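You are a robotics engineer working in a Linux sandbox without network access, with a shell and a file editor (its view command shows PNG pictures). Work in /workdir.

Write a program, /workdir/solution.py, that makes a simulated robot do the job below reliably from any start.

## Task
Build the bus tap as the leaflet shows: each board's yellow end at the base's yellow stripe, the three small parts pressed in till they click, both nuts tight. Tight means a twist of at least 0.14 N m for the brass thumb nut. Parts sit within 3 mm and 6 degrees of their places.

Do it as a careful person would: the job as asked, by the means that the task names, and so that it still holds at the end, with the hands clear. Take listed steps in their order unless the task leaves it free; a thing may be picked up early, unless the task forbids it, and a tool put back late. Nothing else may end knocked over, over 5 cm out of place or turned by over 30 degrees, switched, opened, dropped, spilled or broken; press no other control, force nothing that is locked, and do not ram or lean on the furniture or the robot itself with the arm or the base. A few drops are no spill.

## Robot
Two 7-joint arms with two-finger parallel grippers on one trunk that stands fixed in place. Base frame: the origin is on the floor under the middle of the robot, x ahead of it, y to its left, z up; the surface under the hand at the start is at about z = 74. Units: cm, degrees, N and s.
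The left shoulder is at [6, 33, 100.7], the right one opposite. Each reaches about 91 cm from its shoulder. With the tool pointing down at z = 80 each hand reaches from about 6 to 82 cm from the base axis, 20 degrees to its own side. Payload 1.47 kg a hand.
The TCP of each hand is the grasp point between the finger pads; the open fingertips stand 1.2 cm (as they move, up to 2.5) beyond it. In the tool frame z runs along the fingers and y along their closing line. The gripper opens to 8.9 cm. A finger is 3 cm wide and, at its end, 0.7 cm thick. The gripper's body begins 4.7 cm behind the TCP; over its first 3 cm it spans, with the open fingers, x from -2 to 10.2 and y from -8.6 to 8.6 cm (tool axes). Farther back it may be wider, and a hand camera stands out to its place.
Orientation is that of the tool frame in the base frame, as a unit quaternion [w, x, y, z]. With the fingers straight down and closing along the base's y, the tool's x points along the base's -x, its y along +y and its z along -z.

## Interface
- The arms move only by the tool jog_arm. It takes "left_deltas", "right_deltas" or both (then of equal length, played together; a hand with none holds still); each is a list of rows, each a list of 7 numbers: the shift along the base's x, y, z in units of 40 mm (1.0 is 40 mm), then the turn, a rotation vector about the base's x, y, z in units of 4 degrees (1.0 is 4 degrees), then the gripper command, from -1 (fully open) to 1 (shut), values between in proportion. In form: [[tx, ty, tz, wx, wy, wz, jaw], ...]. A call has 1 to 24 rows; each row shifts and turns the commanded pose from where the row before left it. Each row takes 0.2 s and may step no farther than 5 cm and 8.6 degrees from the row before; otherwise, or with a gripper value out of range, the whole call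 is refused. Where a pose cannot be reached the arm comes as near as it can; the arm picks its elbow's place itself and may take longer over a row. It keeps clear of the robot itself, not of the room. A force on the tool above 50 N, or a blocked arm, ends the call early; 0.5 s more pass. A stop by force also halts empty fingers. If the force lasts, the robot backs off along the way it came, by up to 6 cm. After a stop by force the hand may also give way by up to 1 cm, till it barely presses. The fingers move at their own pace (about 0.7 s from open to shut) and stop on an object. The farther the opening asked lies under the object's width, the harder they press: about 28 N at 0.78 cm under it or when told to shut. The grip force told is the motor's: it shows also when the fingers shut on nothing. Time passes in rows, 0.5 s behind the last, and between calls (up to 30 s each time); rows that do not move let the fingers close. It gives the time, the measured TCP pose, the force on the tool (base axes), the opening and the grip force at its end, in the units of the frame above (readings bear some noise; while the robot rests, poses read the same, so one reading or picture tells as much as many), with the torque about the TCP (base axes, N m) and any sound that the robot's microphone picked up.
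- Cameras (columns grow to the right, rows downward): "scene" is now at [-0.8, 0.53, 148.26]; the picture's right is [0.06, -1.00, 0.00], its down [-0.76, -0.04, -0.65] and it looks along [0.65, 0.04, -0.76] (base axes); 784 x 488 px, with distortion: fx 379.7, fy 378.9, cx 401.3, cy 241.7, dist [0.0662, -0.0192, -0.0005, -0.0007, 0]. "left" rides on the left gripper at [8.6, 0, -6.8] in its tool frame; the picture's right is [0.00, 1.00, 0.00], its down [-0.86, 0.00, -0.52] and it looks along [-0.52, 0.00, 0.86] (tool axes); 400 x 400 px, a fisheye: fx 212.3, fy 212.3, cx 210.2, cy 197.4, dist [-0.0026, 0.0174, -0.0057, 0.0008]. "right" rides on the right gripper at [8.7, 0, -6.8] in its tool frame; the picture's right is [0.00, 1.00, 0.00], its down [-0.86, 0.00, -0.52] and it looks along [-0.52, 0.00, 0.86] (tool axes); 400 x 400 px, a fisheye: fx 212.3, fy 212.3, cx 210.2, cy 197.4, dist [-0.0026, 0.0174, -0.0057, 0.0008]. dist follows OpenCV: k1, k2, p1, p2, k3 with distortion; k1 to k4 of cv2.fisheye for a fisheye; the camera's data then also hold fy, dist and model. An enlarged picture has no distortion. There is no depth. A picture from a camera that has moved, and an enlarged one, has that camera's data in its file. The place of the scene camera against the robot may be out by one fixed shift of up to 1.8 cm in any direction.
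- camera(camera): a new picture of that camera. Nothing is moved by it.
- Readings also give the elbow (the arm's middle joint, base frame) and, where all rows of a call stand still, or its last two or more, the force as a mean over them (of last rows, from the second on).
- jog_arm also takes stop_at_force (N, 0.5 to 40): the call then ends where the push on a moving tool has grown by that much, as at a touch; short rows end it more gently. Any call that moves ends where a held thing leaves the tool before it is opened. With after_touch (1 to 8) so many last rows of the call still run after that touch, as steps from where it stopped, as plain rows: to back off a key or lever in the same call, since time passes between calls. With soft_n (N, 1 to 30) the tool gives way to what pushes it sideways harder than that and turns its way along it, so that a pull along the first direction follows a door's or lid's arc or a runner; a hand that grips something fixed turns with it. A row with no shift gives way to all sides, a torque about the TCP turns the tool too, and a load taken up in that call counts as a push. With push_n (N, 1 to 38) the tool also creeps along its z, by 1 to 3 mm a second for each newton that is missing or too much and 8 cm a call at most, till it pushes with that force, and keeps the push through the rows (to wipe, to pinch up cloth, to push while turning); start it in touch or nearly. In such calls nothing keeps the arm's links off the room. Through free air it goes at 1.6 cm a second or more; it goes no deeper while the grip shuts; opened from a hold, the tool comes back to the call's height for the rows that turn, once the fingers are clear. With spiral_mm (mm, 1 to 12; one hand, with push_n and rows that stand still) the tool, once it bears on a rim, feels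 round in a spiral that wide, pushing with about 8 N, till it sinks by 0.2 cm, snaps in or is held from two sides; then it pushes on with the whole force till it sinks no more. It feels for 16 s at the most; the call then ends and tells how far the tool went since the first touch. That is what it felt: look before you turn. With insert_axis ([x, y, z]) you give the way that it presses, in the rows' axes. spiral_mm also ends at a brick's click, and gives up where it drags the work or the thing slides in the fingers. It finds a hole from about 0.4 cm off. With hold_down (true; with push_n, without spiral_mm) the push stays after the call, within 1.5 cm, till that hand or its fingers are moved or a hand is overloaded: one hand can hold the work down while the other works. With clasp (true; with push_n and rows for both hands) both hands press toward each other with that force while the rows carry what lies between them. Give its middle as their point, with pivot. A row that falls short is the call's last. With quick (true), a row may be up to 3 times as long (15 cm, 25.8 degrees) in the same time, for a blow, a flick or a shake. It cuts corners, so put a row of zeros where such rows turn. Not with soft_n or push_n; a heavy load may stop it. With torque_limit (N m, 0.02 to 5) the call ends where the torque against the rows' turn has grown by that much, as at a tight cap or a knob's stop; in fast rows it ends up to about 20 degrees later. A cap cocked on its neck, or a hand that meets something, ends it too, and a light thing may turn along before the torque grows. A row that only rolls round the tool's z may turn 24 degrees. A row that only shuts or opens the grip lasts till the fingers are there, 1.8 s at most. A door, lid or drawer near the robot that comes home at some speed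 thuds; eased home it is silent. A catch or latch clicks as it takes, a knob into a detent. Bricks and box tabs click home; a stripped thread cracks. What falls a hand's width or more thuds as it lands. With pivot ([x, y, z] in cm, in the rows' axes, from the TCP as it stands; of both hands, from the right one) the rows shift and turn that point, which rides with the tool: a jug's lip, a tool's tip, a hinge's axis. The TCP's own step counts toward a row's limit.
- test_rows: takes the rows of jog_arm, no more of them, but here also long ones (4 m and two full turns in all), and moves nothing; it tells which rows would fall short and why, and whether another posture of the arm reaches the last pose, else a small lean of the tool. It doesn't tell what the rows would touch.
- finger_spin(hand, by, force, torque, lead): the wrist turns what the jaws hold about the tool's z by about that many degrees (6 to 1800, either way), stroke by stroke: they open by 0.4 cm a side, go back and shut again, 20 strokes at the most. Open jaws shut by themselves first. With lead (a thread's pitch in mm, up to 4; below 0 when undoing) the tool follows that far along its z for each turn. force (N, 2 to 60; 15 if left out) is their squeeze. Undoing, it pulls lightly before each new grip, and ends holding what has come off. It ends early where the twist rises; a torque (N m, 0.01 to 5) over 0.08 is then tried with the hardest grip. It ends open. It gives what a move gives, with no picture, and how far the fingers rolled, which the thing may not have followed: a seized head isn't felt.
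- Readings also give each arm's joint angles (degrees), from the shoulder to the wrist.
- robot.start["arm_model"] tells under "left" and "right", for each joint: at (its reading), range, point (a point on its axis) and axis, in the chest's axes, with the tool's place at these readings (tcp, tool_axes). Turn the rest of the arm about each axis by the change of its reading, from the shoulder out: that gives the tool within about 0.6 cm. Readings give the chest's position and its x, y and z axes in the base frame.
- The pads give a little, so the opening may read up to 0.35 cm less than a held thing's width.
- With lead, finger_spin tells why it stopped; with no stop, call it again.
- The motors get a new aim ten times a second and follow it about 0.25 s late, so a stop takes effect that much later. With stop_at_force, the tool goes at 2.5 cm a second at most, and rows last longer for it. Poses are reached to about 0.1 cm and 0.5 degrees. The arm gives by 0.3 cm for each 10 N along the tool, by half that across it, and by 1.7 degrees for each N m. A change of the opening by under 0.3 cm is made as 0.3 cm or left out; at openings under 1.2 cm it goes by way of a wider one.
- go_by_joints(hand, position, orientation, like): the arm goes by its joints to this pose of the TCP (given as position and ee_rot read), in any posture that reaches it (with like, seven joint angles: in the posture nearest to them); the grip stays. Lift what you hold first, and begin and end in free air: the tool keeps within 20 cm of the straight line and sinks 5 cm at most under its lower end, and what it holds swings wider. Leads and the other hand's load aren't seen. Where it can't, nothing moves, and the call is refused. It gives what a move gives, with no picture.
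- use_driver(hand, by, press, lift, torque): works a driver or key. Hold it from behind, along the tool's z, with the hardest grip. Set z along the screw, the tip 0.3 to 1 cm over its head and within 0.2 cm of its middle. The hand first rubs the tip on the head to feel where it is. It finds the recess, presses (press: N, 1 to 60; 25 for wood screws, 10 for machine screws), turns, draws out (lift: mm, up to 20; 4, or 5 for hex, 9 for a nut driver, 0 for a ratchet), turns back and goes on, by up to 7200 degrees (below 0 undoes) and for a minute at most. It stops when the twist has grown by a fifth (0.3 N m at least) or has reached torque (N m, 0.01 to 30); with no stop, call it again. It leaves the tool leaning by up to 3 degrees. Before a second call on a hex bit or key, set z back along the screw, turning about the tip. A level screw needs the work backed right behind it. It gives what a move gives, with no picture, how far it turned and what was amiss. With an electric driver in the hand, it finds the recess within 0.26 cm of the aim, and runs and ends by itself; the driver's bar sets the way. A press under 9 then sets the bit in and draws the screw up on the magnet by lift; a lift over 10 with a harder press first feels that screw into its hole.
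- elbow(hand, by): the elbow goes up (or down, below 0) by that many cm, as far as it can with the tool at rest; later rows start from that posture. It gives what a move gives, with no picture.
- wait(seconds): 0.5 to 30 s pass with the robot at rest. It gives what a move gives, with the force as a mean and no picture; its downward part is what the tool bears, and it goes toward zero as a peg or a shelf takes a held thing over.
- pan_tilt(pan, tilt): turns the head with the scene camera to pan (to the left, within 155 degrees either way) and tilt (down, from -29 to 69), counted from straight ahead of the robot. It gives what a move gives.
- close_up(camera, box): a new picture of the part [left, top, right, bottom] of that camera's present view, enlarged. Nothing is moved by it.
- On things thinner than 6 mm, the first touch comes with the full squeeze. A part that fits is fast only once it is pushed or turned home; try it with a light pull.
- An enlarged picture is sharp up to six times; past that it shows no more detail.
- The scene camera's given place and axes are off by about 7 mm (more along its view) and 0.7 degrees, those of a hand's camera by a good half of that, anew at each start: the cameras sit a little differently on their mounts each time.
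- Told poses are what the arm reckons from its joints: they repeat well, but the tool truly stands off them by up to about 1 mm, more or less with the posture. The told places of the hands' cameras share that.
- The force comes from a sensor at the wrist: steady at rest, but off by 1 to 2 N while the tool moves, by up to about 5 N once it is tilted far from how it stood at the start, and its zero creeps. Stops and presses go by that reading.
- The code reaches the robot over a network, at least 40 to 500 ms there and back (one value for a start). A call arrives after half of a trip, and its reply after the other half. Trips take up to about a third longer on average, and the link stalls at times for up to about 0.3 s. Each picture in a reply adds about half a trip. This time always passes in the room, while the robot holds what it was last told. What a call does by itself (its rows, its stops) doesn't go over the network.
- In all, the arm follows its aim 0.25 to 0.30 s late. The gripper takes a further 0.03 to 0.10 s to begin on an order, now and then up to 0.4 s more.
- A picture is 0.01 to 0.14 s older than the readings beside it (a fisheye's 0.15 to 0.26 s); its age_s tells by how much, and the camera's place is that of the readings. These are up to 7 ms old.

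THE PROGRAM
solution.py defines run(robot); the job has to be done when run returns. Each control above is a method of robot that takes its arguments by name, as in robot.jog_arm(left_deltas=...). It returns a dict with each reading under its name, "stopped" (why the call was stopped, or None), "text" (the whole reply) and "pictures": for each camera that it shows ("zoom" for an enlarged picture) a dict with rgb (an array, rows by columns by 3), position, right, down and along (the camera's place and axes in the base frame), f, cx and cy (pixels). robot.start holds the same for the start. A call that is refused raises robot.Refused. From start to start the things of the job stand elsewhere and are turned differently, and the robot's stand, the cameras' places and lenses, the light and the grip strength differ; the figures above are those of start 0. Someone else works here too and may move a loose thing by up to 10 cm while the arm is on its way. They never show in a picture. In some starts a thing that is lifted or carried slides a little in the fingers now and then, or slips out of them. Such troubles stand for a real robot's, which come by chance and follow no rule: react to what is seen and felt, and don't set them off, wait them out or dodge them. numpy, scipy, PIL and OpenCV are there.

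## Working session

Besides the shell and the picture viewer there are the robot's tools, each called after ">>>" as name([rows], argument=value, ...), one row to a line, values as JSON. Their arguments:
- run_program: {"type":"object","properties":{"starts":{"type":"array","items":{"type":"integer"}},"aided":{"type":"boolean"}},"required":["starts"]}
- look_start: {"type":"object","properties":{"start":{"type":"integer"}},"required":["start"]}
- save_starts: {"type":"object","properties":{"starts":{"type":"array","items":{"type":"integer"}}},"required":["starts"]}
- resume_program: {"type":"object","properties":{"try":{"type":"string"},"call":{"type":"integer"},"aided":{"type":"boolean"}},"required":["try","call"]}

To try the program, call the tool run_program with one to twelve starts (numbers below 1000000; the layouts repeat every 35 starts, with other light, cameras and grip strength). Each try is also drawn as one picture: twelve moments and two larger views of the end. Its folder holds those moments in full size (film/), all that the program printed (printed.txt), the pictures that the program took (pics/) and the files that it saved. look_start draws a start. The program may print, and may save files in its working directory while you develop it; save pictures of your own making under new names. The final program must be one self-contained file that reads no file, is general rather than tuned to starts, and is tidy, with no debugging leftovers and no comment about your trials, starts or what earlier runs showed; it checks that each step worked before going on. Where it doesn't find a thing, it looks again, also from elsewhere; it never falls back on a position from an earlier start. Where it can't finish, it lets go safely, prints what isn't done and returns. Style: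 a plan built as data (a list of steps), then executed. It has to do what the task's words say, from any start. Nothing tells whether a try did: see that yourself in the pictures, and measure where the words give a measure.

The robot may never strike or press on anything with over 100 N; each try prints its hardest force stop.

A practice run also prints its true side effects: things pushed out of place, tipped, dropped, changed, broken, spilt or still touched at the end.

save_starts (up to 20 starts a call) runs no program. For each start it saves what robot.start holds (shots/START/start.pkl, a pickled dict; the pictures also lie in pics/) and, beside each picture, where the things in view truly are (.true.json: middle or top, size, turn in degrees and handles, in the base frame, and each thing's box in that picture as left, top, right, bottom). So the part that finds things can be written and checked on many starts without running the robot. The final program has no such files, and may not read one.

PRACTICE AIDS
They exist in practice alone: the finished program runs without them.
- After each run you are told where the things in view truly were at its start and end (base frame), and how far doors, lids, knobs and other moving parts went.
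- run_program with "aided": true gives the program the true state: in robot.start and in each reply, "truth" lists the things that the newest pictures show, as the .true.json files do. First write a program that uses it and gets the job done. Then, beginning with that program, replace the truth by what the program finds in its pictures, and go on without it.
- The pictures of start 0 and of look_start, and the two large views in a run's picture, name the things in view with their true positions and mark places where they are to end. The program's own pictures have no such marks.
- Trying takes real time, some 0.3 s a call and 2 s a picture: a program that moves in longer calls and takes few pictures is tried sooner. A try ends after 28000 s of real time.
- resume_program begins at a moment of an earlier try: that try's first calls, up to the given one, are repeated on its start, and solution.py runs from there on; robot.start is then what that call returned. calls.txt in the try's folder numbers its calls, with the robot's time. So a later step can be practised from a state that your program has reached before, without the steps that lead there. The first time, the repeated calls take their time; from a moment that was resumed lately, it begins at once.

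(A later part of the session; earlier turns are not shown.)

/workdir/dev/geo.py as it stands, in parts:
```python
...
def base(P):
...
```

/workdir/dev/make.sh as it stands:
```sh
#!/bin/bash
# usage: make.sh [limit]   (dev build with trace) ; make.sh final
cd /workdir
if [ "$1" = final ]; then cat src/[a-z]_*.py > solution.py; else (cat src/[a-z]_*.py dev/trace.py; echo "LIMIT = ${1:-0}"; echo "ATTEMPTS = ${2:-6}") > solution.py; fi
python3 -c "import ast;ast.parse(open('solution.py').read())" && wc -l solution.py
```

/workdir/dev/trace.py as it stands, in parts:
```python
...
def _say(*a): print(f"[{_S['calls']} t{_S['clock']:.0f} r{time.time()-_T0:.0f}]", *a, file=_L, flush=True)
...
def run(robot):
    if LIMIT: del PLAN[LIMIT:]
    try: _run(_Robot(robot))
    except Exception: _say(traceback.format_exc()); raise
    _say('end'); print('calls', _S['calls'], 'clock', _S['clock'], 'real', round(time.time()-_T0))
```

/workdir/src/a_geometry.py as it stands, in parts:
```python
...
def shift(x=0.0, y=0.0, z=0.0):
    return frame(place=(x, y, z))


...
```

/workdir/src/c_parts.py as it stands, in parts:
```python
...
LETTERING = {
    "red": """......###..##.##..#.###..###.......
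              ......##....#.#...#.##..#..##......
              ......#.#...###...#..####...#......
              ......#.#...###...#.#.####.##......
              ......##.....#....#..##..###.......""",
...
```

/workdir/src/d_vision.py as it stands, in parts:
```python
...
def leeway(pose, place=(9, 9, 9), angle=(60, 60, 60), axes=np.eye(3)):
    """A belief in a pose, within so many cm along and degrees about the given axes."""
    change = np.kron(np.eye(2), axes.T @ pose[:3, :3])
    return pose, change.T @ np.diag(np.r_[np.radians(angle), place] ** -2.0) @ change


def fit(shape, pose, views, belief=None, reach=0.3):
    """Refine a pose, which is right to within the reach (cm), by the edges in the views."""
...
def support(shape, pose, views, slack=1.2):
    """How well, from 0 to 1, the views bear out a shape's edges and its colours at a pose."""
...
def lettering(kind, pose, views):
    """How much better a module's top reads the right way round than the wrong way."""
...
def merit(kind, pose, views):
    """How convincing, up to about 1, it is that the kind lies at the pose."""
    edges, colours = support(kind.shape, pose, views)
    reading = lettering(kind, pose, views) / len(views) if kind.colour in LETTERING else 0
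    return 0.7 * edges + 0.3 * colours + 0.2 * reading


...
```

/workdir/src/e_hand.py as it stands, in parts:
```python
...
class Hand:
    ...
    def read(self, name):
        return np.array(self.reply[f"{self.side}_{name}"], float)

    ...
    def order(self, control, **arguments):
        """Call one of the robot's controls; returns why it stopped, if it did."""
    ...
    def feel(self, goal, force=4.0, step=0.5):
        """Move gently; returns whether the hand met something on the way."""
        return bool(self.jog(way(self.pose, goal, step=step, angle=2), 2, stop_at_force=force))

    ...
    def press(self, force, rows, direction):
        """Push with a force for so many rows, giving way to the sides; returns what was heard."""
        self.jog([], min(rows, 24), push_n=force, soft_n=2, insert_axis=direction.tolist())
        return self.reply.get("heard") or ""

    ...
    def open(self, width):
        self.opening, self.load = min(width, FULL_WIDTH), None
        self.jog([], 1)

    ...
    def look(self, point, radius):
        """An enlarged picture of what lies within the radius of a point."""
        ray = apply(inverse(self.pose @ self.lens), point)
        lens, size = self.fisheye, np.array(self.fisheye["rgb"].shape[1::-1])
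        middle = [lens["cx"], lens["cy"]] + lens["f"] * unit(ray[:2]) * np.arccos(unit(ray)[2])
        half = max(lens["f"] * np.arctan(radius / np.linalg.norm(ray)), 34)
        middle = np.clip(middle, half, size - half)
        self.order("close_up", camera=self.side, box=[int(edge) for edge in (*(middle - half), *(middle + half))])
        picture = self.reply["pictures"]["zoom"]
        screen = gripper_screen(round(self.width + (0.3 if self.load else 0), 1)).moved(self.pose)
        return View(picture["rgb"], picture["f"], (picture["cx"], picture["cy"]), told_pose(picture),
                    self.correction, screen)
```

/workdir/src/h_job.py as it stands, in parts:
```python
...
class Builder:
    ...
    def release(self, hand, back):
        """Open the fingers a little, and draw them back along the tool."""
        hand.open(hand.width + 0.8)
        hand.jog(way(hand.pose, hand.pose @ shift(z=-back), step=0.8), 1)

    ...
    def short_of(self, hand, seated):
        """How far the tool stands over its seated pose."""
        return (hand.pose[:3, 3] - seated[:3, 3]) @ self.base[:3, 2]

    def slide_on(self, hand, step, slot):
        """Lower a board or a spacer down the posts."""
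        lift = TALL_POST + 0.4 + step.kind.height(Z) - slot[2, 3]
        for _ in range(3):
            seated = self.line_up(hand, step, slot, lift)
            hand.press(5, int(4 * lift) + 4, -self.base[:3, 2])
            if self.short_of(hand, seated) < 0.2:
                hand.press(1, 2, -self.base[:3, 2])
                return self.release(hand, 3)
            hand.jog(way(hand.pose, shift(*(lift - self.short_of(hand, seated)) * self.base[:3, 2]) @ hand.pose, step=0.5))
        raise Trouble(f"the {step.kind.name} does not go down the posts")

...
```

>>> run_program(starts=[1,2,3,8], aided=true)

```text
start 1: the program crashed; ended at 16 s after 8 calls; force stops 0; side effects: none; picture: runs/023_start1/film.png
truly, at the start (base frame, cm): bus tap base middle [54.0, -1.0, 78.2], turned -90.0 degrees; black interface board middle [56.9, 24.6, 76.1], turned -1.0 degrees; green driver board middle [57.1, 33.4, 76.1], turned -1.0 degrees; brown perfboard middle [47.0, 14.7, 74.9], turned -172.0 degrees; white spacer bar middle [70.9, -26.9, 75.4], turned -30.0 degrees; white spacer bar middle [51.1, -20.9, 75.4], turned -44.0 degrees; white spacer bar middle [51.7, -13.6, 75.4], turned 43.0 degrees; white spacer bar middle [35.5, -24.3, 75.2], turned 36.0 degrees; blue transceiver module middle [57.3, -13.6, 75.2], turned 178.0 degrees; red isolator module middle [42.1, -2.8, 75.0], turned -79.0 degrees; purple resistor plug middle [57.7, -21.0, 74.8], turned 154.0 degrees; brass thumb nut middle [62.9, 2.7, 74.9], turned -33.0 degrees; brass thumb nut middle [61.9, -4.9, 74.9], turned -8.0 degrees; teal battery cell middle [53.3, -38.5, 78.1], turned -90.0 degrees; teal battery cell middle [57.3, -38.5, 78.1], turned -90.0 degrees; teal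 battery cell middle [51.3, -43.3, 78.1], turned -90.0 degrees
truly, at the end (base frame, cm): bus tap base middle [54.0, -1.0, 78.2], turned -90.0 degrees; black interface board middle [56.9, 24.6, 76.1], turned -1.0 degrees; green driver board middle [57.1, 33.4, 76.1], turned -1.0 degrees; brown perfboard middle [47.0, 14.7, 74.9], turned -172.0 degrees; white spacer bar middle [70.9, -26.9, 75.4], turned -30.0 degrees; white spacer bar middle [51.1, -20.9, 75.4], turned -44.0 degrees; white spacer bar middle [51.7, -13.6, 75.4], turned 43.0 degrees; white spacer bar middle [35.5, -24.3, 75.2], turned 36.0 degrees; blue transceiver module middle [57.3, -13.6, 75.2], turned 178.0 degrees; red isolator module middle [42.1, -2.8, 75.0], turned -79.0 degrees; purple resistor plug middle [57.7, -21.0, 74.8], turned 154.0 degrees; brass thumb nut middle [62.9, 2.7, 74.9], turned -33.0 degrees; brass thumb nut middle [61.9, -4.9, 74.9], turned -8.0 degrees; board rest middle [57.2, 24.6, 74.9], turned -91.0 degrees; module stand middle [64.8, -17.6, 74.8], turned -90.0 degrees; red knurled nut middle [58.2, 62.1, 85.9], turned -90.0 degrees
Traceback (most recent call last):
  File "solution.py", line 1821, in run
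    try: _run(_Robot(robot))
         ~~~~^^^^^^^^^^^^^^^
  File "solution.py", line 1731, in run
    if persevere(builder, builder.find_base):
       ~~~~~~~~~^^^^^^^^^^^^^^^^^^^^^^^^^^^^
  File "solution.py", line 1717, in persevere
    action()
    ~~~~~~^^
  File "solution.py", line 1770, in g
    try: r = f(*a, **k)
             ~^^^^^^^^^
  File "solution.py", line 1435, in find_base
    pose = pose if pose is None else self.calibrate(hand, pose)
                                     ~~~~~~~~~~~~~~^^^^^^^^^^^^
  File "solution.py", line 1454, in calibrate
    view = hand.look(middle, 10 if views else 12)
  File "solution.py", line 1770, in g
    try: r = f(*a, **k)
             ~^^^^^^^^^
  File "solution.py", line 986, in look
    screen = gripper_screen(round(self.width + (0.3 if self.load else 0), 1)).moved(self.pose)
                                  ^^^^^^^^^^
  File "solution.py", line 877, in width
    return round(self.load.width if self.load else float(self.read("width")), 1)
                                                         ~~~~~~~~~^^^^^^^^^
  File "solution.py", line 869, in read
    return np.array(self.reply[f"{self.side}_{name}"], float)
                    ~~~~~~~~~~^^^^^^^^^^^^^^^^^^^^^^^
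KeyError: 'right_width'

start 2: the program crashed; ended at 15 s after 9 calls; force stops 0; side effects: none; picture: runs/023_start2/film.png
truly, at the start (base frame, cm): bus tap base middle [58.5, 9.0, 78.2], turned -100.0 degrees; black interface board middle [60.1, 33.3, 76.1], turned 1.0 degrees; green driver board middle [60.0, 42.1, 76.1], turned 1.0 degrees; brown perfboard middle [65.4, 24.0, 76.3], turned 35.0 degrees; white spacer bar middle [52.2, 24.0, 75.4], turned -80.0 degrees; white spacer bar middle [43.4, 10.0, 75.2], turned -5.0 degrees; white spacer bar middle [39.9, -9.6, 75.2], turned 48.0 degrees; white spacer bar middle [71.7, -23.3, 75.4], turned 103.0 degrees; blue transceiver module middle [63.0, -6.6, 75.2], turned 139.0 degrees; red isolator module middle [57.5, -13.2, 75.2], turned -77.0 degrees; purple resistor plug middle [80.8, -11.1, 74.8], turned 10.0 degrees; brass thumb nut middle [70.7, 23.2, 74.9], turned -33.0 degrees; brass thumb nut middle [67.6, 14.1, 74.9], turned -150.0 degrees; board rest middle [60.4, 33.3, 74.9], turned -89.0 degrees; teal battery cell middle [58.3, -28.5, 78.1], turned -90.0 degrees; teal battery cell middle [56.3, -33.3, 78.1], turned -90.0 degrees
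truly, at the end (base frame, cm): bus tap base middle [58.5, 9.0, 78.2], turned -100.0 degrees; black interface board middle [60.1, 33.3, 76.1], turned 1.0 degrees; green driver board middle [60.0, 42.1, 76.1], turned 1.0 degrees; brown perfboard middle [65.4, 24.0, 76.3], turned 35.0 degrees; white spacer bar middle [52.2, 24.0, 75.4], turned -80.0 degrees; white spacer bar middle [43.4, 10.0, 75.2], turned -5.0 degrees; white spacer bar middle [39.9, -9.6, 75.2], turned 48.0 degrees; white spacer bar middle [71.7, -23.3, 75.4], turned 103.0 degrees; blue transceiver module middle [63.0, -6.6, 75.2], turned 139.0 degrees; red isolator module middle [57.5, -13.2, 75.2], turned -77.0 degrees; purple resistor plug middle [80.8, -11.1, 74.8], turned 10.0 degrees; brass thumb nut middle [70.7, 23.2, 74.9], turned -33.0 degrees; brass thumb nut middle [67.6, 14.1, 74.9], turned -150.0 degrees; module stand middle [69.8, -7.6, 74.8], turned -90.0 degrees; board rest middle [60.4, 33.3, 74.9], turned -89.0 degrees; leaflet middle [87.2, 15.8, 87.5], turned -92.0 degrees
Traceback (most recent call last):
  File "solution.py", line 1821, in run
    try: _run(_Robot(robot))
         ~~~~^^^^^^^^^^^^^^^
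  File "solution.py", line 1731, in run
    if persevere(builder, builder.find_base):
       ~~~~~~~~~^^^^^^^^^^^^^^^^^^^^^^^^^^^^
  File "solution.py", line 1717, in persevere
    action()
    ~~~~~~^^
  File "solution.py", line 1770, in g
    try: r = f(*a, **k)
             ~^^^^^^^^^
  File "solution.py", line 1435, in find_base
    pose = pose if pose is None else self.calibrate(hand, pose)
                                     ~~~~~~~~~~~~~~^^^^^^^^^^^^
  File "solution.py", line 1454, in calibrate
    view = hand.look(middle, 10 if views else 12)
  File "solution.py", line 1770, in g
    try: r = f(*a, **k)
             ~^^^^^^^^^
  File "solution.py", line 986, in look
    screen = gripper_screen(round(self.width + (0.3 if self.load else 0), 1)).moved(self.pose)
                                  ^^^^^^^^^^
  File "solution.py", line 877, in width
    return round(self.load.width if self.load else float(self.read("width")), 1)
                                                         ~~~~~~~~~^^^^^^^^^
  File "solution.py", line 869, in read
    return np.array(self.reply[f"{self.side}_{name}"], float)
                    ~~~~~~~~~~^^^^^^^^^^^^^^^^^^^^^^^
KeyError: 'left_width'

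start 3: the program crashed; ended at 20 s after 9 calls; force stops 0; side effects: none; picture: runs/023_start3/film.png
truly, at the start (base frame, cm): bus tap base middle [59.3, 5.8, 78.2], turned 40.0 degrees; black interface board middle [66.7, 31.0, 76.1], turned -27.0 degrees; green driver board middle [70.7, 38.8, 76.1], turned -27.0 degrees; brown perfboard middle [59.6, 24.6, 76.3], turned 142.0 degrees; white spacer bar middle [73.5, -21.0, 75.3], turned 77.0 degrees; white spacer bar middle [66.2, -7.4, 75.4], turned -161.0 degrees; white spacer bar middle [47.3, -10.6, 75.2], turned -139.0 degrees; white spacer bar middle [84.3, -19.2, 75.4], turned -158.0 degrees; blue transceiver module middle [71.3, 11.7, 75.2], turned -48.0 degrees; red isolator module middle [61.8, -14.3, 75.2], turned -174.0 degrees; purple resistor plug middle [43.3, -0.5, 74.6], turned -59.0 degrees; brass thumb nut middle [76.0, 9.1, 74.9], turned 14.0 degrees; brass thumb nut middle [71.7, 5.2, 74.9], turned -37.0 degrees; teal battery cell middle [63.3, -28.5, 78.1], turned -90.0 degrees; teal battery cell middle [61.3, -33.3, 78.1], turned -90.0 degrees; teal battery cell middle [67.3, -28.5, 78.1], turned -90.0 degrees
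truly, at the end (base frame, cm): bus tap base middle [59.3, 5.8, 78.2], turned 40.0 degrees; black interface board middle [66.7, 31.0, 76.1], turned -27.0 degrees; green driver board middle [70.7, 38.8, 76.1], turned -27.0 degrees; brown perfboard middle [59.6, 24.6, 76.3], turned 142.0 degrees; white spacer bar middle [73.5, -21.0, 75.3], turned 77.0 degrees; white spacer bar middle [66.2, -7.4, 75.4], turned -161.0 degrees; white spacer bar middle [47.3, -10.6, 75.2], turned -139.0 degrees; white spacer bar middle [84.3, -19.2, 75.4], turned -158.0 degrees; blue transceiver module middle [71.3, 11.7, 75.2], turned -48.0 degrees; red isolator module middle [61.8, -14.3, 75.2], turned -174.0 degrees; purple resistor plug middle [43.3, -0.5, 74.6], turned -59.0 degrees; brass thumb nut middle [76.0, 9.1, 74.9], turned 14.0 degrees; brass thumb nut middle [71.7, 5.2, 74.9], turned -37.0 degrees; module stand middle [74.8, -7.6, 74.8], turned -90.0 degrees; teal battery cell middle [63.3, -28.5, 78.1], turned -90.0 degrees; board rest middle [67.0, 30.8, 74.9], turned -117.0 degrees
Traceback (most recent call last):
  File "solution.py", line 1821, in run
    try: _run(_Robot(robot))
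         ~~~~^^^^^^^^^^^^^^^
  File "solution.py", line 1731, in run
    if persevere(builder, builder.find_base):
       ~~~~~~~~~^^^^^^^^^^^^^^^^^^^^^^^^^^^^
  File "solution.py", line 1717, in persevere
    action()
    ~~~~~~^^
  File "solution.py", line 1770, in g
    try: r = f(*a, **k)
             ~^^^^^^^^^
  File "solution.py", line 1435, in find_base
    pose = pose if pose is None else self.calibrate(hand, pose)
                                     ~~~~~~~~~~~~~~^^^^^^^^^^^^
  File "solution.py", line 1454, in calibrate
    view = hand.look(middle, 10 if views else 12)
  File "solution.py", line 1770, in g
    try: r = f(*a, **k)
             ~^^^^^^^^^
  File "solution.py", line 986, in look
    screen = gripper_screen(round(self.width + (0.3 if self.load else 0), 1)).moved(self.pose)
                                  ^^^^^^^^^^
  File "solution.py", line 877, in width
    return round(self.load.width if self.load else float(self.read("width")), 1)
                                                         ~~~~~~~~~^^^^^^^^^
  File "solution.py", line 869, in read
    return np.array(self.reply[f"{self.side}_{name}"], float)
                    ~~~~~~~~~~^^^^^^^^^^^^^^^^^^^^^^^
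KeyError: 'left_width'

start 8: the program crashed; ended at 17 s after 8 calls; force stops 0; side effects: none; picture: runs/023_start8/film.png
truly, at the start (base frame, cm): bus tap base middle [56.1, 4.1, 78.2], turned 5.0 degrees; black interface board middle [57.4, 23.4, 76.1], turned -5.0 degrees; green driver board middle [58.3, 32.1, 76.1], turned -5.0 degrees; brown perfboard middle [70.2, 18.2, 75.6], turned -86.0 degrees; white spacer bar middle [69.6, -0.3, 75.4], turned 86.0 degrees; white spacer bar middle [62.5, -10.9, 75.4], turned -157.0 degrees; white spacer bar middle [65.1, -26.3, 75.4], turned 64.0 degrees; white spacer bar middle [69.2, 6.4, 75.4], turned -156.0 degrees; blue transceiver module middle [43.5, -5.1, 75.0], turned 75.0 degrees; red isolator module middle [46.3, -21.6, 75.0], turned 135.0 degrees; purple resistor plug middle [57.9, -19.2, 74.8], turned 155.0 degrees; brass thumb nut middle [72.3, 12.3, 74.9], turned 94.0 degrees; brass thumb nut middle [60.0, -4.1, 74.9], turned 82.0 degrees; teal battery cell middle [58.3, -33.5, 78.1], turned -90.0 degrees; teal battery cell middle [56.3, -38.3, 78.1], turned -90.0 degrees; teal battery cell middle [62.3, -33.5, 78.1], turned -90.0 degrees
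truly, at the end (base frame, cm): bus tap base middle [56.1, 4.1, 78.2], turned 5.0 degrees; black interface board middle [57.4, 23.4, 76.1], turned -5.0 degrees; green driver board middle [58.3, 32.1, 76.1], turned -5.0 degrees; brown perfboard middle [70.2, 18.2, 75.6], turned -86.0 degrees; white spacer bar middle [69.6, -0.3, 75.4], turned 86.0 degrees; white spacer bar middle [62.5, -10.9, 75.4], turned -157.0 degrees; white spacer bar middle [65.1, -26.3, 75.4], turned 64.0 degrees; white spacer bar middle [69.2, 6.4, 75.4], turned -156.0 degrees; blue transceiver module middle [43.5, -5.1, 75.0], turned 75.0 degrees; red isolator module middle [46.3, -21.6, 75.0], turned 135.0 degrees; purple resistor plug middle [57.9, -19.2, 74.8], turned 155.0 degrees; brass thumb nut middle [72.3, 12.3, 74.9], turned 94.0 degrees; brass thumb nut middle [60.0, -4.1, 74.9], turned 82.0 degrees; module stand middle [69.8, -12.6, 74.8], turned -90.0 degrees; board rest middle [57.7, 23.3, 74.9], turned -95.0 degrees; teal battery cell middle [58.3, -33.5, 78.1], turned -90.0 degrees
Traceback (most recent call last):
  File "solution.py", line 1821, in run
    try: _run(_Robot(robot))
         ~~~~^^^^^^^^^^^^^^^
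  File "solution.py", line 1731, in run
    if persevere(builder, builder.find_base):
       ~~~~~~~~~^^^^^^^^^^^^^^^^^^^^^^^^^^^^
  File "solution.py", line 1717, in persevere
    action()
    ~~~~~~^^
  File "solution.py", line 1770, in g
    try: r = f(*a, **k)
             ~^^^^^^^^^
  File "solution.py", line 1435, in find_base
    pose = pose if pose is None else self.calibrate(hand, pose)
                                     ~~~~~~~~~~~~~~^^^^^^^^^^^^
  File "solution.py", line 1454, in calibrate
    view = hand.look(middle, 10 if views else 12)
  File "solution.py", line 1770, in g
    try: r = f(*a, **k)
             ~^^^^^^^^^
  File "solution.py", line 986, in look
    screen = gripper_screen(round(self.width + (0.3 if self.load else 0), 1)).moved(self.pose)
                                  ^^^^^^^^^^
  File "solution.py", line 877, in width
    return round(self.load.width if self.load else float(self.read("width")), 1)
                                                         ~~~~~~~~~^^^^^^^^^
  File "solution.py", line 869, in read
    return np.array(self.reply[f"{self.side}_{name}"], float)
                    ~~~~~~~~~~^^^^^^^^^^^^^^^^^^^^^^^
KeyError: 'left_width'
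```

```bash
cd /workdir; python3 - <<'E'
s=open('src/e_hand.py').read()
s=s.replace('''        self.order("close_up", camera=self.side, box=[int(edge) for edge in (*(middle - half), *(middle + half))])
        picture = self.reply["pictures"]["zoom"]
''','''        box = [int(edge) for edge in (*(middle - half), *(middle + half))]
        picture = self.robot.close_up(camera=self.side, box=box)["pictures"]["zoom"]
''')
open('src/e_hand.py','w').write(s)
s=open('dev/trace.py').read()
s=s.replace("except Exception: _say(traceback.format_exc()); raise","except Exception: _say(traceback.format_exc()); print('CRASH', traceback.format_exc()[-400:])")
open('dev/trace.py','w').write(s)
E
dev/make.sh 3 2
```

```text
1825 solution.py
```

>>> run_program(starts=[1], aided=true)

```text
start 1: the program ran to its end; ended at 299 s after 131 calls; force stops 0; side effects: none; picture: runs/024_start1/film.png
truly, at the start (base frame, cm): bus tap base middle [54.0, -1.0, 78.2], turned -90.0 degrees; black interface board middle [56.9, 24.6, 76.1], turned -1.0 degrees; green driver board middle [57.1, 33.4, 76.1], turned -1.0 degrees; brown perfboard middle [47.0, 14.7, 74.9], turned -172.0 degrees; white spacer bar middle [70.9, -26.9, 75.4], turned -30.0 degrees; white spacer bar middle [51.1, -20.9, 75.4], turned -44.0 degrees; white spacer bar middle [51.7, -13.6, 75.4], turned 43.0 degrees; white spacer bar middle [35.5, -24.3, 75.2], turned 36.0 degrees; blue transceiver module middle [57.3, -13.6, 75.2], turned 178.0 degrees; red isolator module middle [42.1, -2.8, 75.0], turned -79.0 degrees; purple resistor plug middle [57.7, -21.0, 74.8], turned 154.0 degrees; brass thumb nut middle [62.9, 2.7, 74.9], turned -33.0 degrees; brass thumb nut middle [61.9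, -4.9, 74.9], turned -8.0 degrees; teal battery cell middle [53.3, -38.5, 78.1], turned -90.0 degrees; teal battery cell middle [57.3, -38.5, 78.1], turned -90.0 degrees; teal battery cell middle [51.3, -43.3, 78.1], turned -90.0 degrees
truly, at the end (base frame, cm): bus tap base middle [54.0, -1.0, 78.2], turned -90.0 degrees; black interface board middle [36.2, 27.2, 74.5], turned -135.0 degrees; green driver board middle [57.1, 33.4, 76.1], turned -1.0 degrees; brown perfboard middle [47.0, 14.7, 74.9], turned -172.0 degrees; white spacer bar middle [70.9, -26.9, 75.4], turned -30.0 degrees; white spacer bar middle [51.1, -20.9, 75.4], turned -44.0 degrees; white spacer bar middle [51.7, -13.6, 75.4], turned 43.0 degrees; white spacer bar middle [35.5, -24.3, 75.2], turned 36.0 degrees; blue transceiver module middle [57.3, -13.6, 75.2], turned 178.0 degrees; red isolator module middle [42.1, -2.8, 75.0], turned -79.0 degrees; purple resistor plug middle [57.7, -21.0, 74.8], turned 154.0 degrees; brass thumb nut middle [62.9, 2.7, 74.9], turned -33.0 degrees; brass thumb nut middle [61.9, -4.9, 74.9], turned -8.0 degrees; teal battery cell middle [51.3, -43.3, 78.1], turned -90.0 degrees; red knurled nut middle [58.2, 62.1, 85.9], turned -90.0 degrees; teal battery cell middle [53.3, -38.5, 78.1], turned -90.0 degrees
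Trouble: the black board does not go down the posts.
Trouble: the black board does not go down the posts.
Not done: black board, blue module, red module.
calls 131 clock 299.2 real 617
```

```bash
cd /workdir; cut -c1-250 runs/024_start1/log.txt | head -90
```

```text
[5 t8 r13]      go_by_joints right {} [34.0, -47.97, 103.99] F [-0.1, 0.2, 0.0] T [-0.03, -0.01, 0.0] w 8.87   
[8 t15 r27]    merit calibrate 8 0.88 [0.82 1.  ] [53.81 -1.12 75.16]/[-90.5  -0.4   0.7]   TRUE d[0.22 0.1  0.09] yaw-90.0 tilt0
[10 t21 r36]    merit calibrate 10 0.96 [0.95 0.99] [53.94 -0.95 75.36]/[-90.2   0.2  -0.4]   TRUE d[ 0.04 -0.04 -0.11] yaw-90.0 tilt0
[12 t26 r45]    merit calibrate 12 0.97 [0.97 0.98] [54.3  -1.1  75.35]/[-90.4  -0.1   0.3]   TRUE d[-0.28  0.1  -0.1 ] yaw-90.0 tilt0
[14 t32 r54]    merit calibrate 14 0.97 [0.97 0.98] [54.09 -1.42 75.25]/[-90.3  -0.6  -0.1]   TRUE d[-0.09  0.38 -0.  ] yaw-90.0 tilt0
[14 t32 r54]   calibration [-0.13  0.48 -0.33] [-0.03  0.03  0.24] [54.09 -1.11 75.12]/[-89.9  -0.3   0.2]   TRUE d[-0.08  0.1   0.13] yaw-90.0 tilt0
[14 t32 r54]       8 [ 0.58 -0.22 -0.03] [-0.01  0.03 -0.03] [0.82 1.  ]
[14 t32 r54]       10 [-0.15  0.21  0.  ] [-0.01 -0.02  0.  ] [0.95 0.99]
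[14 t32 r54]       12 [ 0.07 -0.06  0.01] [ 0.01 -0.01  0.01] [0.97 0.98]
[14 t32 r54]       14 [-0.21  0.06  0.01] [0.01 0.   0.01] [0.97 0.98]
[17 t43 r68]      go_by_joints right {} [34.01, -48.03, 104.01] F [-0.3, 0.3, 0.1] T [-0.05, -0.03, 0.01] w 8.87   
[19 t48 r76]    merit calibrate 19 0.89 [0.84 1.  ] [54.18 -0.91 75.15]/[-90.4   0.2   0.5]   TRUE d[-0.15 -0.08  0.1 ] yaw-90.0 tilt0
[21 t53 r84]    merit calibrate 21 0.99 [0.98 1.  ] [53.82 -1.01 74.97]/[-90.3   0.   -0.4]   TRUE d[0.16 0.01 0.28] yaw-90.0 tilt0
[23 t58 r92]    merit calibrate 23 0.98 [0.97 0.99] [53.7  -1.06 75.1 ]/[-90.2  -0.4   0.1]   TRUE d[0.3  0.04 0.15] yaw-90.0 tilt0
[25 t63 r99]    merit calibrate 25 0.98 [0.97 1.  ] [54.03 -1.35 75.06]/[-90.2   0.3  -0.1]   TRUE d[-0.04  0.37  0.19] yaw-90.0 tilt0
[25 t63 r99]   calibration [ 0.02 -0.23  0.15] [ 0.03 -0.11 -0.28] [53.94 -1.11 75.25]/[-90.5   0.1  -0. ]   TRUE d[0.06 0.12 0.  ] yaw-90.0 tilt0
[25 t63 r99]       19 [ 0.53  0.08 -0.19] [-0.    0.01 -0.04] [0.84 1.  ]
[25 t63 r99]       21 [-0.13 -0.07 -0.01] [-0.   -0.01 -0.  ] [0.98 1.  ]
[25 t63 r99]       23 [ 0.05 -0.37  0.05] [-0.   -0.    0.04] [0.97 0.99]
[25 t63 r99]       25 [-0.2   0.29  0.12] [ 0.  0. -0.] [0.97 1.  ]
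[25 t63 r99] table 74.15
[25 t63 r99] ===== black board [0.  0.  0.6]
[28 t73 r113]      go_by_joints left {} [34.03, 47.99, 103.97] F [0.3, -0.8, 0.3] T [0.12, 0.05, -0.01] w 8.87   
[30 t73 r121]   recognise black board [30] scene 0.83 [0.78 0.94]  [57.89 24.49 75.17]/[-1.8 -0.   0.4]   TRUE d[-0.68  0.1   0.44] yaw-1.0 tilt0
[32 t79 r128]   recognise black board [32]  0.87 [0.87 0.85]  [57.17 24.5  75.53]/[-1.7  0.3 -0.1]   TRUE d[0.03 0.09 0.08] yaw-1.0 tilt0
[35 t88 r142]   recognise black board [32, 35]  0.77 [0.73 0.88]  [57.2  24.46 75.69]/[-1.9  0.8  0.5]   TRUE d[ 0.    0.14 -0.09] yaw-1.0 tilt0
[35 t88 r142]   plan left FINAL cost 1.09 w1.3 o2.5 gc0.29 [57.18 24.43 78.55] yaw178 tilt1 -> [53.94 -1.06 78.7 ] yaw90 tilt0 0.1s
[38 t98 r154]      jog_arm left {'stop_at_force': 4.0} [57.24, 24.38, 83.55] F [0.2, -0.3, 0.2] T [0.04, 0.05, -0.01] w 2.49   
[39 t98 r157]    merit pick 39 0.82 [0.81 0.85] [57.11 24.48 75.63]/[-1.7 -0.1  0.3]   TRUE d[ 0.1   0.12 -0.02] yaw-1.0 tilt0
[41 t103 r162]      jog_arm left {'stop_at_force': 4.0} [57.01, 24.39, 78.48] F [0.4, -0.3, 0.1] T [0.04, 0.08, -0.01] w 2.49   
[44 t107 r171]   picked 1.25 offset [0.01 0.   0.  ] [ 67.  43. -64. 113.  48.  56. -23.]
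[46 t111 r186]   track 46 base moved [-0.01 -0.03  0.01] [-0.14 -0.19 -0.07] [0.92 1.  ]   TRUE d[ 0.07  0.1  -0.01] yaw-90.0 tilt0
[47 t114 r191]      jog_arm left {'stop_at_force': 4.0} [53.92, -1.05, 85.5] F [0.4, -0.8, 0.3] T [0.11, 0.07, -0.01] w 1.25   
[48 t114 r193]   load 48 moved [ 0.03 -0.03  0.07] [-0.4 -0.1  0. ] [0.83 0.65]   TRUE d[0.05 0.04 0.04] yaw-91.0 tilt0
[48 t114 r193]   track 48 base moved [ 0.02  0.05 -0.01] [-0.04 -0.04  0.06] [0.91 1.  ]   TRUE d[0.03 0.12 0.  ] yaw-90.0 tilt0
[51 t118 r202]   lined up: off [-0.02  0.02 -0.11] [-0.22 -0.03 -0.04] [ 73.  39. -48.  95.  33.  61. -75.]
[52 t124 r216]      jog_arm left {'push_n': 5} [53.89, -0.98, 80.25] F [0.5, -0.4, -0.3] T [0.04, 0.08, -0.01] w 1.25   
[52 t124 r216]       off [-0.02 -0.04  1.47] [ 0.  -0.2  0. ]
[55 t128 r228]   track 55 base moved [-0.    0.   -0.01] [-0.06 -0.13  0.01] [0.93 1.  ]   TRUE d[0.02 0.11 0.01] yaw-90.0 tilt0
[56 t131 r234]      jog_arm left {'stop_at_force': 4.0} [54.01, -1.06, 85.56] F [0.4, -0.4, -0.2] T [0.05, 0.06, -0.01] w 1.25   
[57 t131 r236]   load 57 moved [0.01 0.01 0.04] [-0.2  0.1  0.1] [0.83 0.64]   TRUE d[-0.04 -0.01  0.01] yaw-90.0 tilt1
[57 t131 r236]   track 57 base moved [ 0.   -0.01 -0.01] [-0.01 -0.03 -0.03] [0.91 0.99]   TRUE d[0.03 0.11 0.02] yaw-90.0 tilt0
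[60 t136 r244]   lined up: off [-0.09 -0.06  0.02] [ 0.36 -0.16 -0.12] [ 73.  38. -47.  96.  31.  59. -75.]
[61 t142 r258]      jog_arm left {'push_n': 5} [53.87, -0.96, 80.27] F [0.3, -0.4, 0.0] T [0.05, 0.06, -0.02] w 1.25   
[61 t142 r258]       off [-0.02 -0.06  1.47] [0.2 0.4 0.1]
[64 t146 r272]   track 64 base moved [ 0.   -0.03  0.  ] [-0.03 -0.1  -0.06] [0.93 1.  ]   TRUE d[0.06 0.11 0.01] yaw-90.0 tilt0
[65 t149 r277]      jog_arm left {'stop_at_force': 4.0} [53.94, -1.0, 85.63] F [0.3, -0.5, -0.5] T [0.08, 0.04, -0.01] w 1.25   
[66 t149 r280]   load 66 moved [ 0.02 -0.   -0.02] [-0.2 -0.1 -0. ] [0.84 0.64]   TRUE d[0.02 0.05 0.02] yaw-90.0 tilt1
[66 t149 r280]   track 66 base moved [ 0.04  0.02 -0.01] [-0.   -0.03 -0.04] [0.86 0.99]   TRUE d[0.04 0.14 0.02] yaw-90.0 tilt0
[69 t153 r287]   lined up: off [-0.04 -0.01 -0.04] [ 0.31  0.44 -0.  ] [ 72.  37. -45.  96.  30.  59. -74.]
[70 t159 r301]      jog_arm left {'push_n': 5} [53.9, -0.93, 80.21] F [0.1, -0.6, 0.1] T [0.08, 0.03, -0.02] w 1.25   
[70 t159 r301]       off [-0.06 -0.02  1.44] [-0.5  0.2  0. ]
[71 t162 r308] !! carry_out the black board does not go down the posts
[73 t167 r323]   load 73 moved [-0.12  0.07 -0.  ] [0.4 0.1 0.1] [0.85 0.76]   TRUE d[0.02 0.09 0.01] yaw45.0 tilt1
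[74 t173 r336]      jog_arm left {'stop_at_force': 4.0} [35.88, 26.9, 77.53] F [0.5, -0.5, 0.2] T [0.07, 0.09, -0.01] w 1.25   
[75 t176 r343]      jog_arm left {'stop_at_force': 2.5} [35.99, 27.05, 76.91] F [0.7, -0.6, 0.8] T [0.07, 0.11, -0.02] w 1.25 stopped in row 11 (left hand): the force on the tool changed by as much as was asked; the   
[77 t179 r347] ===== black board [0.  0.  0.6]
[80 t192 r364]      go_by_joints left {} [33.99, 48.03, 103.99] F [0.1, -0.4, 0.3] T [0.04, 0.02, -0.02] w 2.12   
[82 t192 r371]   recognise black board [82] scene 0.88 [0.87 0.92]  [36.42 27.07 74.02]/[44.7  0.3  0.2]   TRUE d[-0.3   0.04 -0.01] yaw45.0 tilt0
[84 t198 r378]   recognise black board [84]  0.92 [0.94 0.86]  [36.09 27.11 73.95]/[44.9  0.3  0.1]   TRUE d[0.03 0.01 0.06] yaw45.0 tilt0
[86 t203 r386]   recognise black board [84, 86]  0.81 [0.81 0.83]  [36.05 27.08 74.06]/[45.   0.3 -0.3]   TRUE d[ 0.07  0.03 -0.05] yaw45.0 tilt0
[86 t203 r387]   plan left FINAL cost 1.52 w1.3 o2.5 gc0.29 [36.01 27.06 76.91] yaw-135 tilt0 -> [53.96 -1.08 78.68] yaw89 tilt0 0.1s
[89 t212 r399]      jog_arm left {'stop_at_force': 4.0} [35.98, 27.1, 81.88] F [0.5, -0.3, 0.2] T [0.03, 0.09, 0.0] w 2.52   
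[90 t212 r401]    merit pick 90 0.92 [0.92 0.92] [36.02 27.04 74.02]/[44.9 -0.  -0.3]   TRUE d[ 0.1   0.08 -0.01] yaw45.0 tilt0
[92 t216 r405]      jog_arm left {'stop_at_force': 4.0} [35.98, 26.94, 76.88] F [0.5, -0.4, 0.1] T [0.05, 0.08, 0.0] w 2.52   
[96 t222 r416]   picked 1.25 offset [-0.02  0.   -0.  ] [ 16. -11.  -5. 162.  -1.  28.  57.]
[98 t228 r433]   track 98 base moved [-0.06 -0.    0.  ] [-0.02 -0.08  0.01] [0.91 1.  ]   TRUE d[0.04 0.08 0.02] yaw-90.0 tilt0
[99 t231 r439]      jog_arm left {'stop_at_force': 4.0} [54.08, -1.06, 85.51] F [0.7, 0.2, 0.0] T [-0.03, 0.09, -0.01] w 1.25   
[100 t231 r443]   load 100 moved [0.1 0.  0.1] [-0.1 -0.3  0.1] [0.83 0.64]   TRUE d[0.04 0.01 0.05] yaw-91.0 tilt0
[100 t231 r443]   track 100 base moved [ 0.06 -0.   -0.01] [ 0.   -0.02  0.  ] [0.91 1.  ]   TRUE d[0.04 0.14 0.03] yaw-90.0 tilt0
[103 t235 r453]   lined up: off [ 0.04 -0.05  0.07] [-0.05  0.05 -0.19] [ 30.  29.   6.  97.  -3.  54. -54.]
[104 t241 r470]      jog_arm left {'push_n': 5} [53.94, -0.96, 79.84] F [-0.1, -0.6, -0.1] T [0.09, 0.01, -0.01] w 1.25   
[104 t241 r470]       off [-0.01 -0.02  1.07] [-0.  -0.   0.2]
[107 t246 r484]   track 107 base moved [-0.08 -0.    0.  ] [-0.   -0.06 -0.  ] [0.91 1.  ]   TRUE d[0.05 0.06 0.03] yaw-90.0 tilt0
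[108 t249 r491]      jog_arm left {'stop_at_force': 4.0} [53.97, -0.87, 85.57] F [0.3, 0.0, -0.2] T [-0.01, 0.06, -0.01] w 1.25   
[109 t249 r493]   load 109 moved [-0.02 -0.04 -0.03] [-0.1  0.1 -0.1] [0.85 0.67]   TRUE d[-0.02  0.02  0.06] yaw-91.0 tilt1
[109 t249 r493]   track 109 base moved [ 0.04  0.02 -0.01] [-0.01 -0.02 -0.03] [0.9 1. ]   TRUE d[0.03 0.1  0.03] yaw-90.0 tilt0
[112 t253 r502]   lined up: off [ 0.02 -0.01  0.01] [ 0.08 -0.01 -0.09] [ 29.  29.   7.  97.  -3.  54. -54.]
[113 t259 r517]      jog_arm left {'push_n': 5} [53.94, -0.92, 79.87] F [0.3, -0.3, 0.1] T [0.03, 0.06, -0.01] w 1.25   
[113 t259 r517]       off [-0.03  0.01  1.13] [ 0.  -0.1  0.1]
[116 t264 r532]   track 116 base moved [ 0.01 -0.01 -0.  ] [-0.01 -0.03 -0.08] [0.92 1.  ]   TRUE d[0.04 0.11 0.03] yaw-90.0 tilt0
[117 t266 r538]      jog_arm left {'stop_at_force': 4.0} [53.89, -0.9, 85.54] F [0.3, -0.6, 0.1] T [0.08, 0.06, -0.01] w 1.25   
[118 t266 r539]   load 118 moved [-0.01  0.01 -0.01] [-0.  -0.1  0. ] [0.83 0.68]   TRUE d[-0.03  0.04 -0.02] yaw-91.0 tilt1
[118 t266 r539]   track 118 base moved [-0.01 -0.01 -0.  ] [-0.   -0.02  0.06] [0.89 1.  ]   TRUE d[0.06 0.1  0.04] yaw-90.0 tilt0
[121 t271 r550]   lined up: off [ 0.01  0.01 -0.  ] [-0.11  0.1   0.04] [ 29.  29.   8.  97.  -4.  54. -53.]
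[122 t276 r566]      jog_arm left {'push_n': 5} [53.93, -0.96, 79.76] F [0.1, -0.6, 0.0] T [0.07, 0.03, -0.01] w 1.25   
[122 t276 r566]       off [0.   0.03 1.04] [-0.1 -0.1 -0. ]
[123 t280 r575] !! carry_out the black board does not go down the posts
[125 t283 r586]   load 125 moved [-0.03 -0.02  0.02] [0.2 0.  0. ] [0.84 0.71]   TRUE d[-0.06 -0.01  0.02] yaw-135.0 tilt1
[126 t289 r599]      jog_arm left {'stop_at_force': 4.0} [36.07, 27.19, 77.49] F [0.6, -0.3, -0.3] T [0.03, 0.1, -0.01] w 1.25   
```

```bash
cd /workdir; cat runs/021_start1/acc.txt | head -24; python3 - <<'E'
s=open('src/d_vision.py').read()
s=s.replace('''    edges, colours = support(kind.shape, pose, views)
    reading = lettering(kind, pose, views) / len(views) if kind.colour in LETTERING else 0
    return 0.7 * edges + 0.3 * colours + 0.2 * reading
''','''    scores = []
    for view in views:
        seen = fit(kind.shape, pose, [view], leeway(pose, (0.05,) * 3, (0.2,) * 3), 0.12) if len(views) > 1 else pose
        edges, colours = support(kind.shape, seen, [view])
        reading = lettering(kind, seen, [view]) if kind.colour in LETTERING else 0
        scores.append(0.7 * edges + 0.3 * colours + 0.2 * reading)
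    return float(np.mean(scores))
''')
open('src/d_vision.py','w').write(s)
s=open('src/h_job.py').read()
s=s.replace('''            hand.press(5, int(4 * lift) + 4, -self.base[:3, 2])
            if self.short_of(hand, seated) < 0.2:
                hand.press(1, 2, -self.base[:3, 2])
                return self.release(hand, 3)
''','''            hand.press(5, 7, -self.base[:3, 2])
            if self.short_of(hand, seated) < lift - 1.3:
                hand.feel(shift(*-self.short_of(hand, seated) * self.base[:3, 2]) @ hand.pose, 3)
            if self.short_of(hand, seated) > 0.1:
                hand.press(6, 12, -self.base[:3, 2])
            if self.short_of(hand, seated) < 0.25:
                return self.release(hand, 3)
''')
open('src/h_job.py','w').write(s)
E
dev/make.sh 7 2
```

```text
far 42.2 [ 0.9 -0.3  0. ] [0.16 0.   0.08]
  wait 43.4 [ 0.8 -0.7  0. ] [0.16 0.   0.08]
  wait 45.1 [ 0.9 -0.7  0. ] [0.16 0.   0.08]
  wait 48.9 [ 0.9 -0.7  0. ] [0.16 0.   0.08]
down 6 50.5 [ 0.2 -0.2 -0.7] [0.16 0.   0.08]
  wait 52.3 [ 0.2 -0.2 -0.5] [0.16 0.   0.08]
  wait 56.0 [ 0.2 -0.2 -0.5] [0.16 0.   0.08]
(0.03, 0, 0) 57.4 [-0.1 -0.2 -0.5] [0.16 0.   0.08]
(0.03, 0, 0) 58.8 [ 0.5  0.  -0.4] [0.16 0.   0.08]
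(0.1, 0, 0) 60.2 [ 0.8  0.  -0.5] [0.16 0.   0.08]
(-0.03, 0, 0) 61.6 [ 1.1 -0.1 -0.4] [0.16 0.   0.08]
(-0.1, 0, 0) 63.0 [ 1.  -0.2 -0.4] [0.16 0.   0.08]
(0, 0.05, 0) 64.4 [ 1.  -0.7 -0.4] [0.16 0.   0.08]
(0, 0.05, 0) 65.8 [ 0.8  0.  -0.3] [0.16 0.   0.08]
(0, -0.1, 0) 67.2 [ 0.8 -0.1 -0.3] [0.16 0.   0.08]
(0, 0, -0.3) 68.5 [ 0.  -0.1 -0.4] [0.16 0.   0.08]
(0, 0, -0.3) 70.0 [ 0.  -0.2  0.1] [0.16 0.   0.08]
(0, 0, -0.3) 71.3 [-0.2  0.1  0.1] [0.16 0.   0.08]
up 72.7 [ 0.7 -0.2 -0.2] [0.16 0.   0.08]
slow down 76.0 [-0.1 -0.4 -0.2] [0.16 0.   0.08]
  wait 77.7 [-0.1 -0.4 -0.3] [0.16 0.   0.08]
far 81.7 [ 0.4  0.  -0.3] [ 0.21 -0.15  0.08]
  wait 83.0 [ 0.4 -0.1 -0.3] [ 0.21 -0.15  0.19]
  wait 84.8 [ 0.4 -0.1 -0.3] [ 0.21 -0.15  0.19]
1832 solution.py
```

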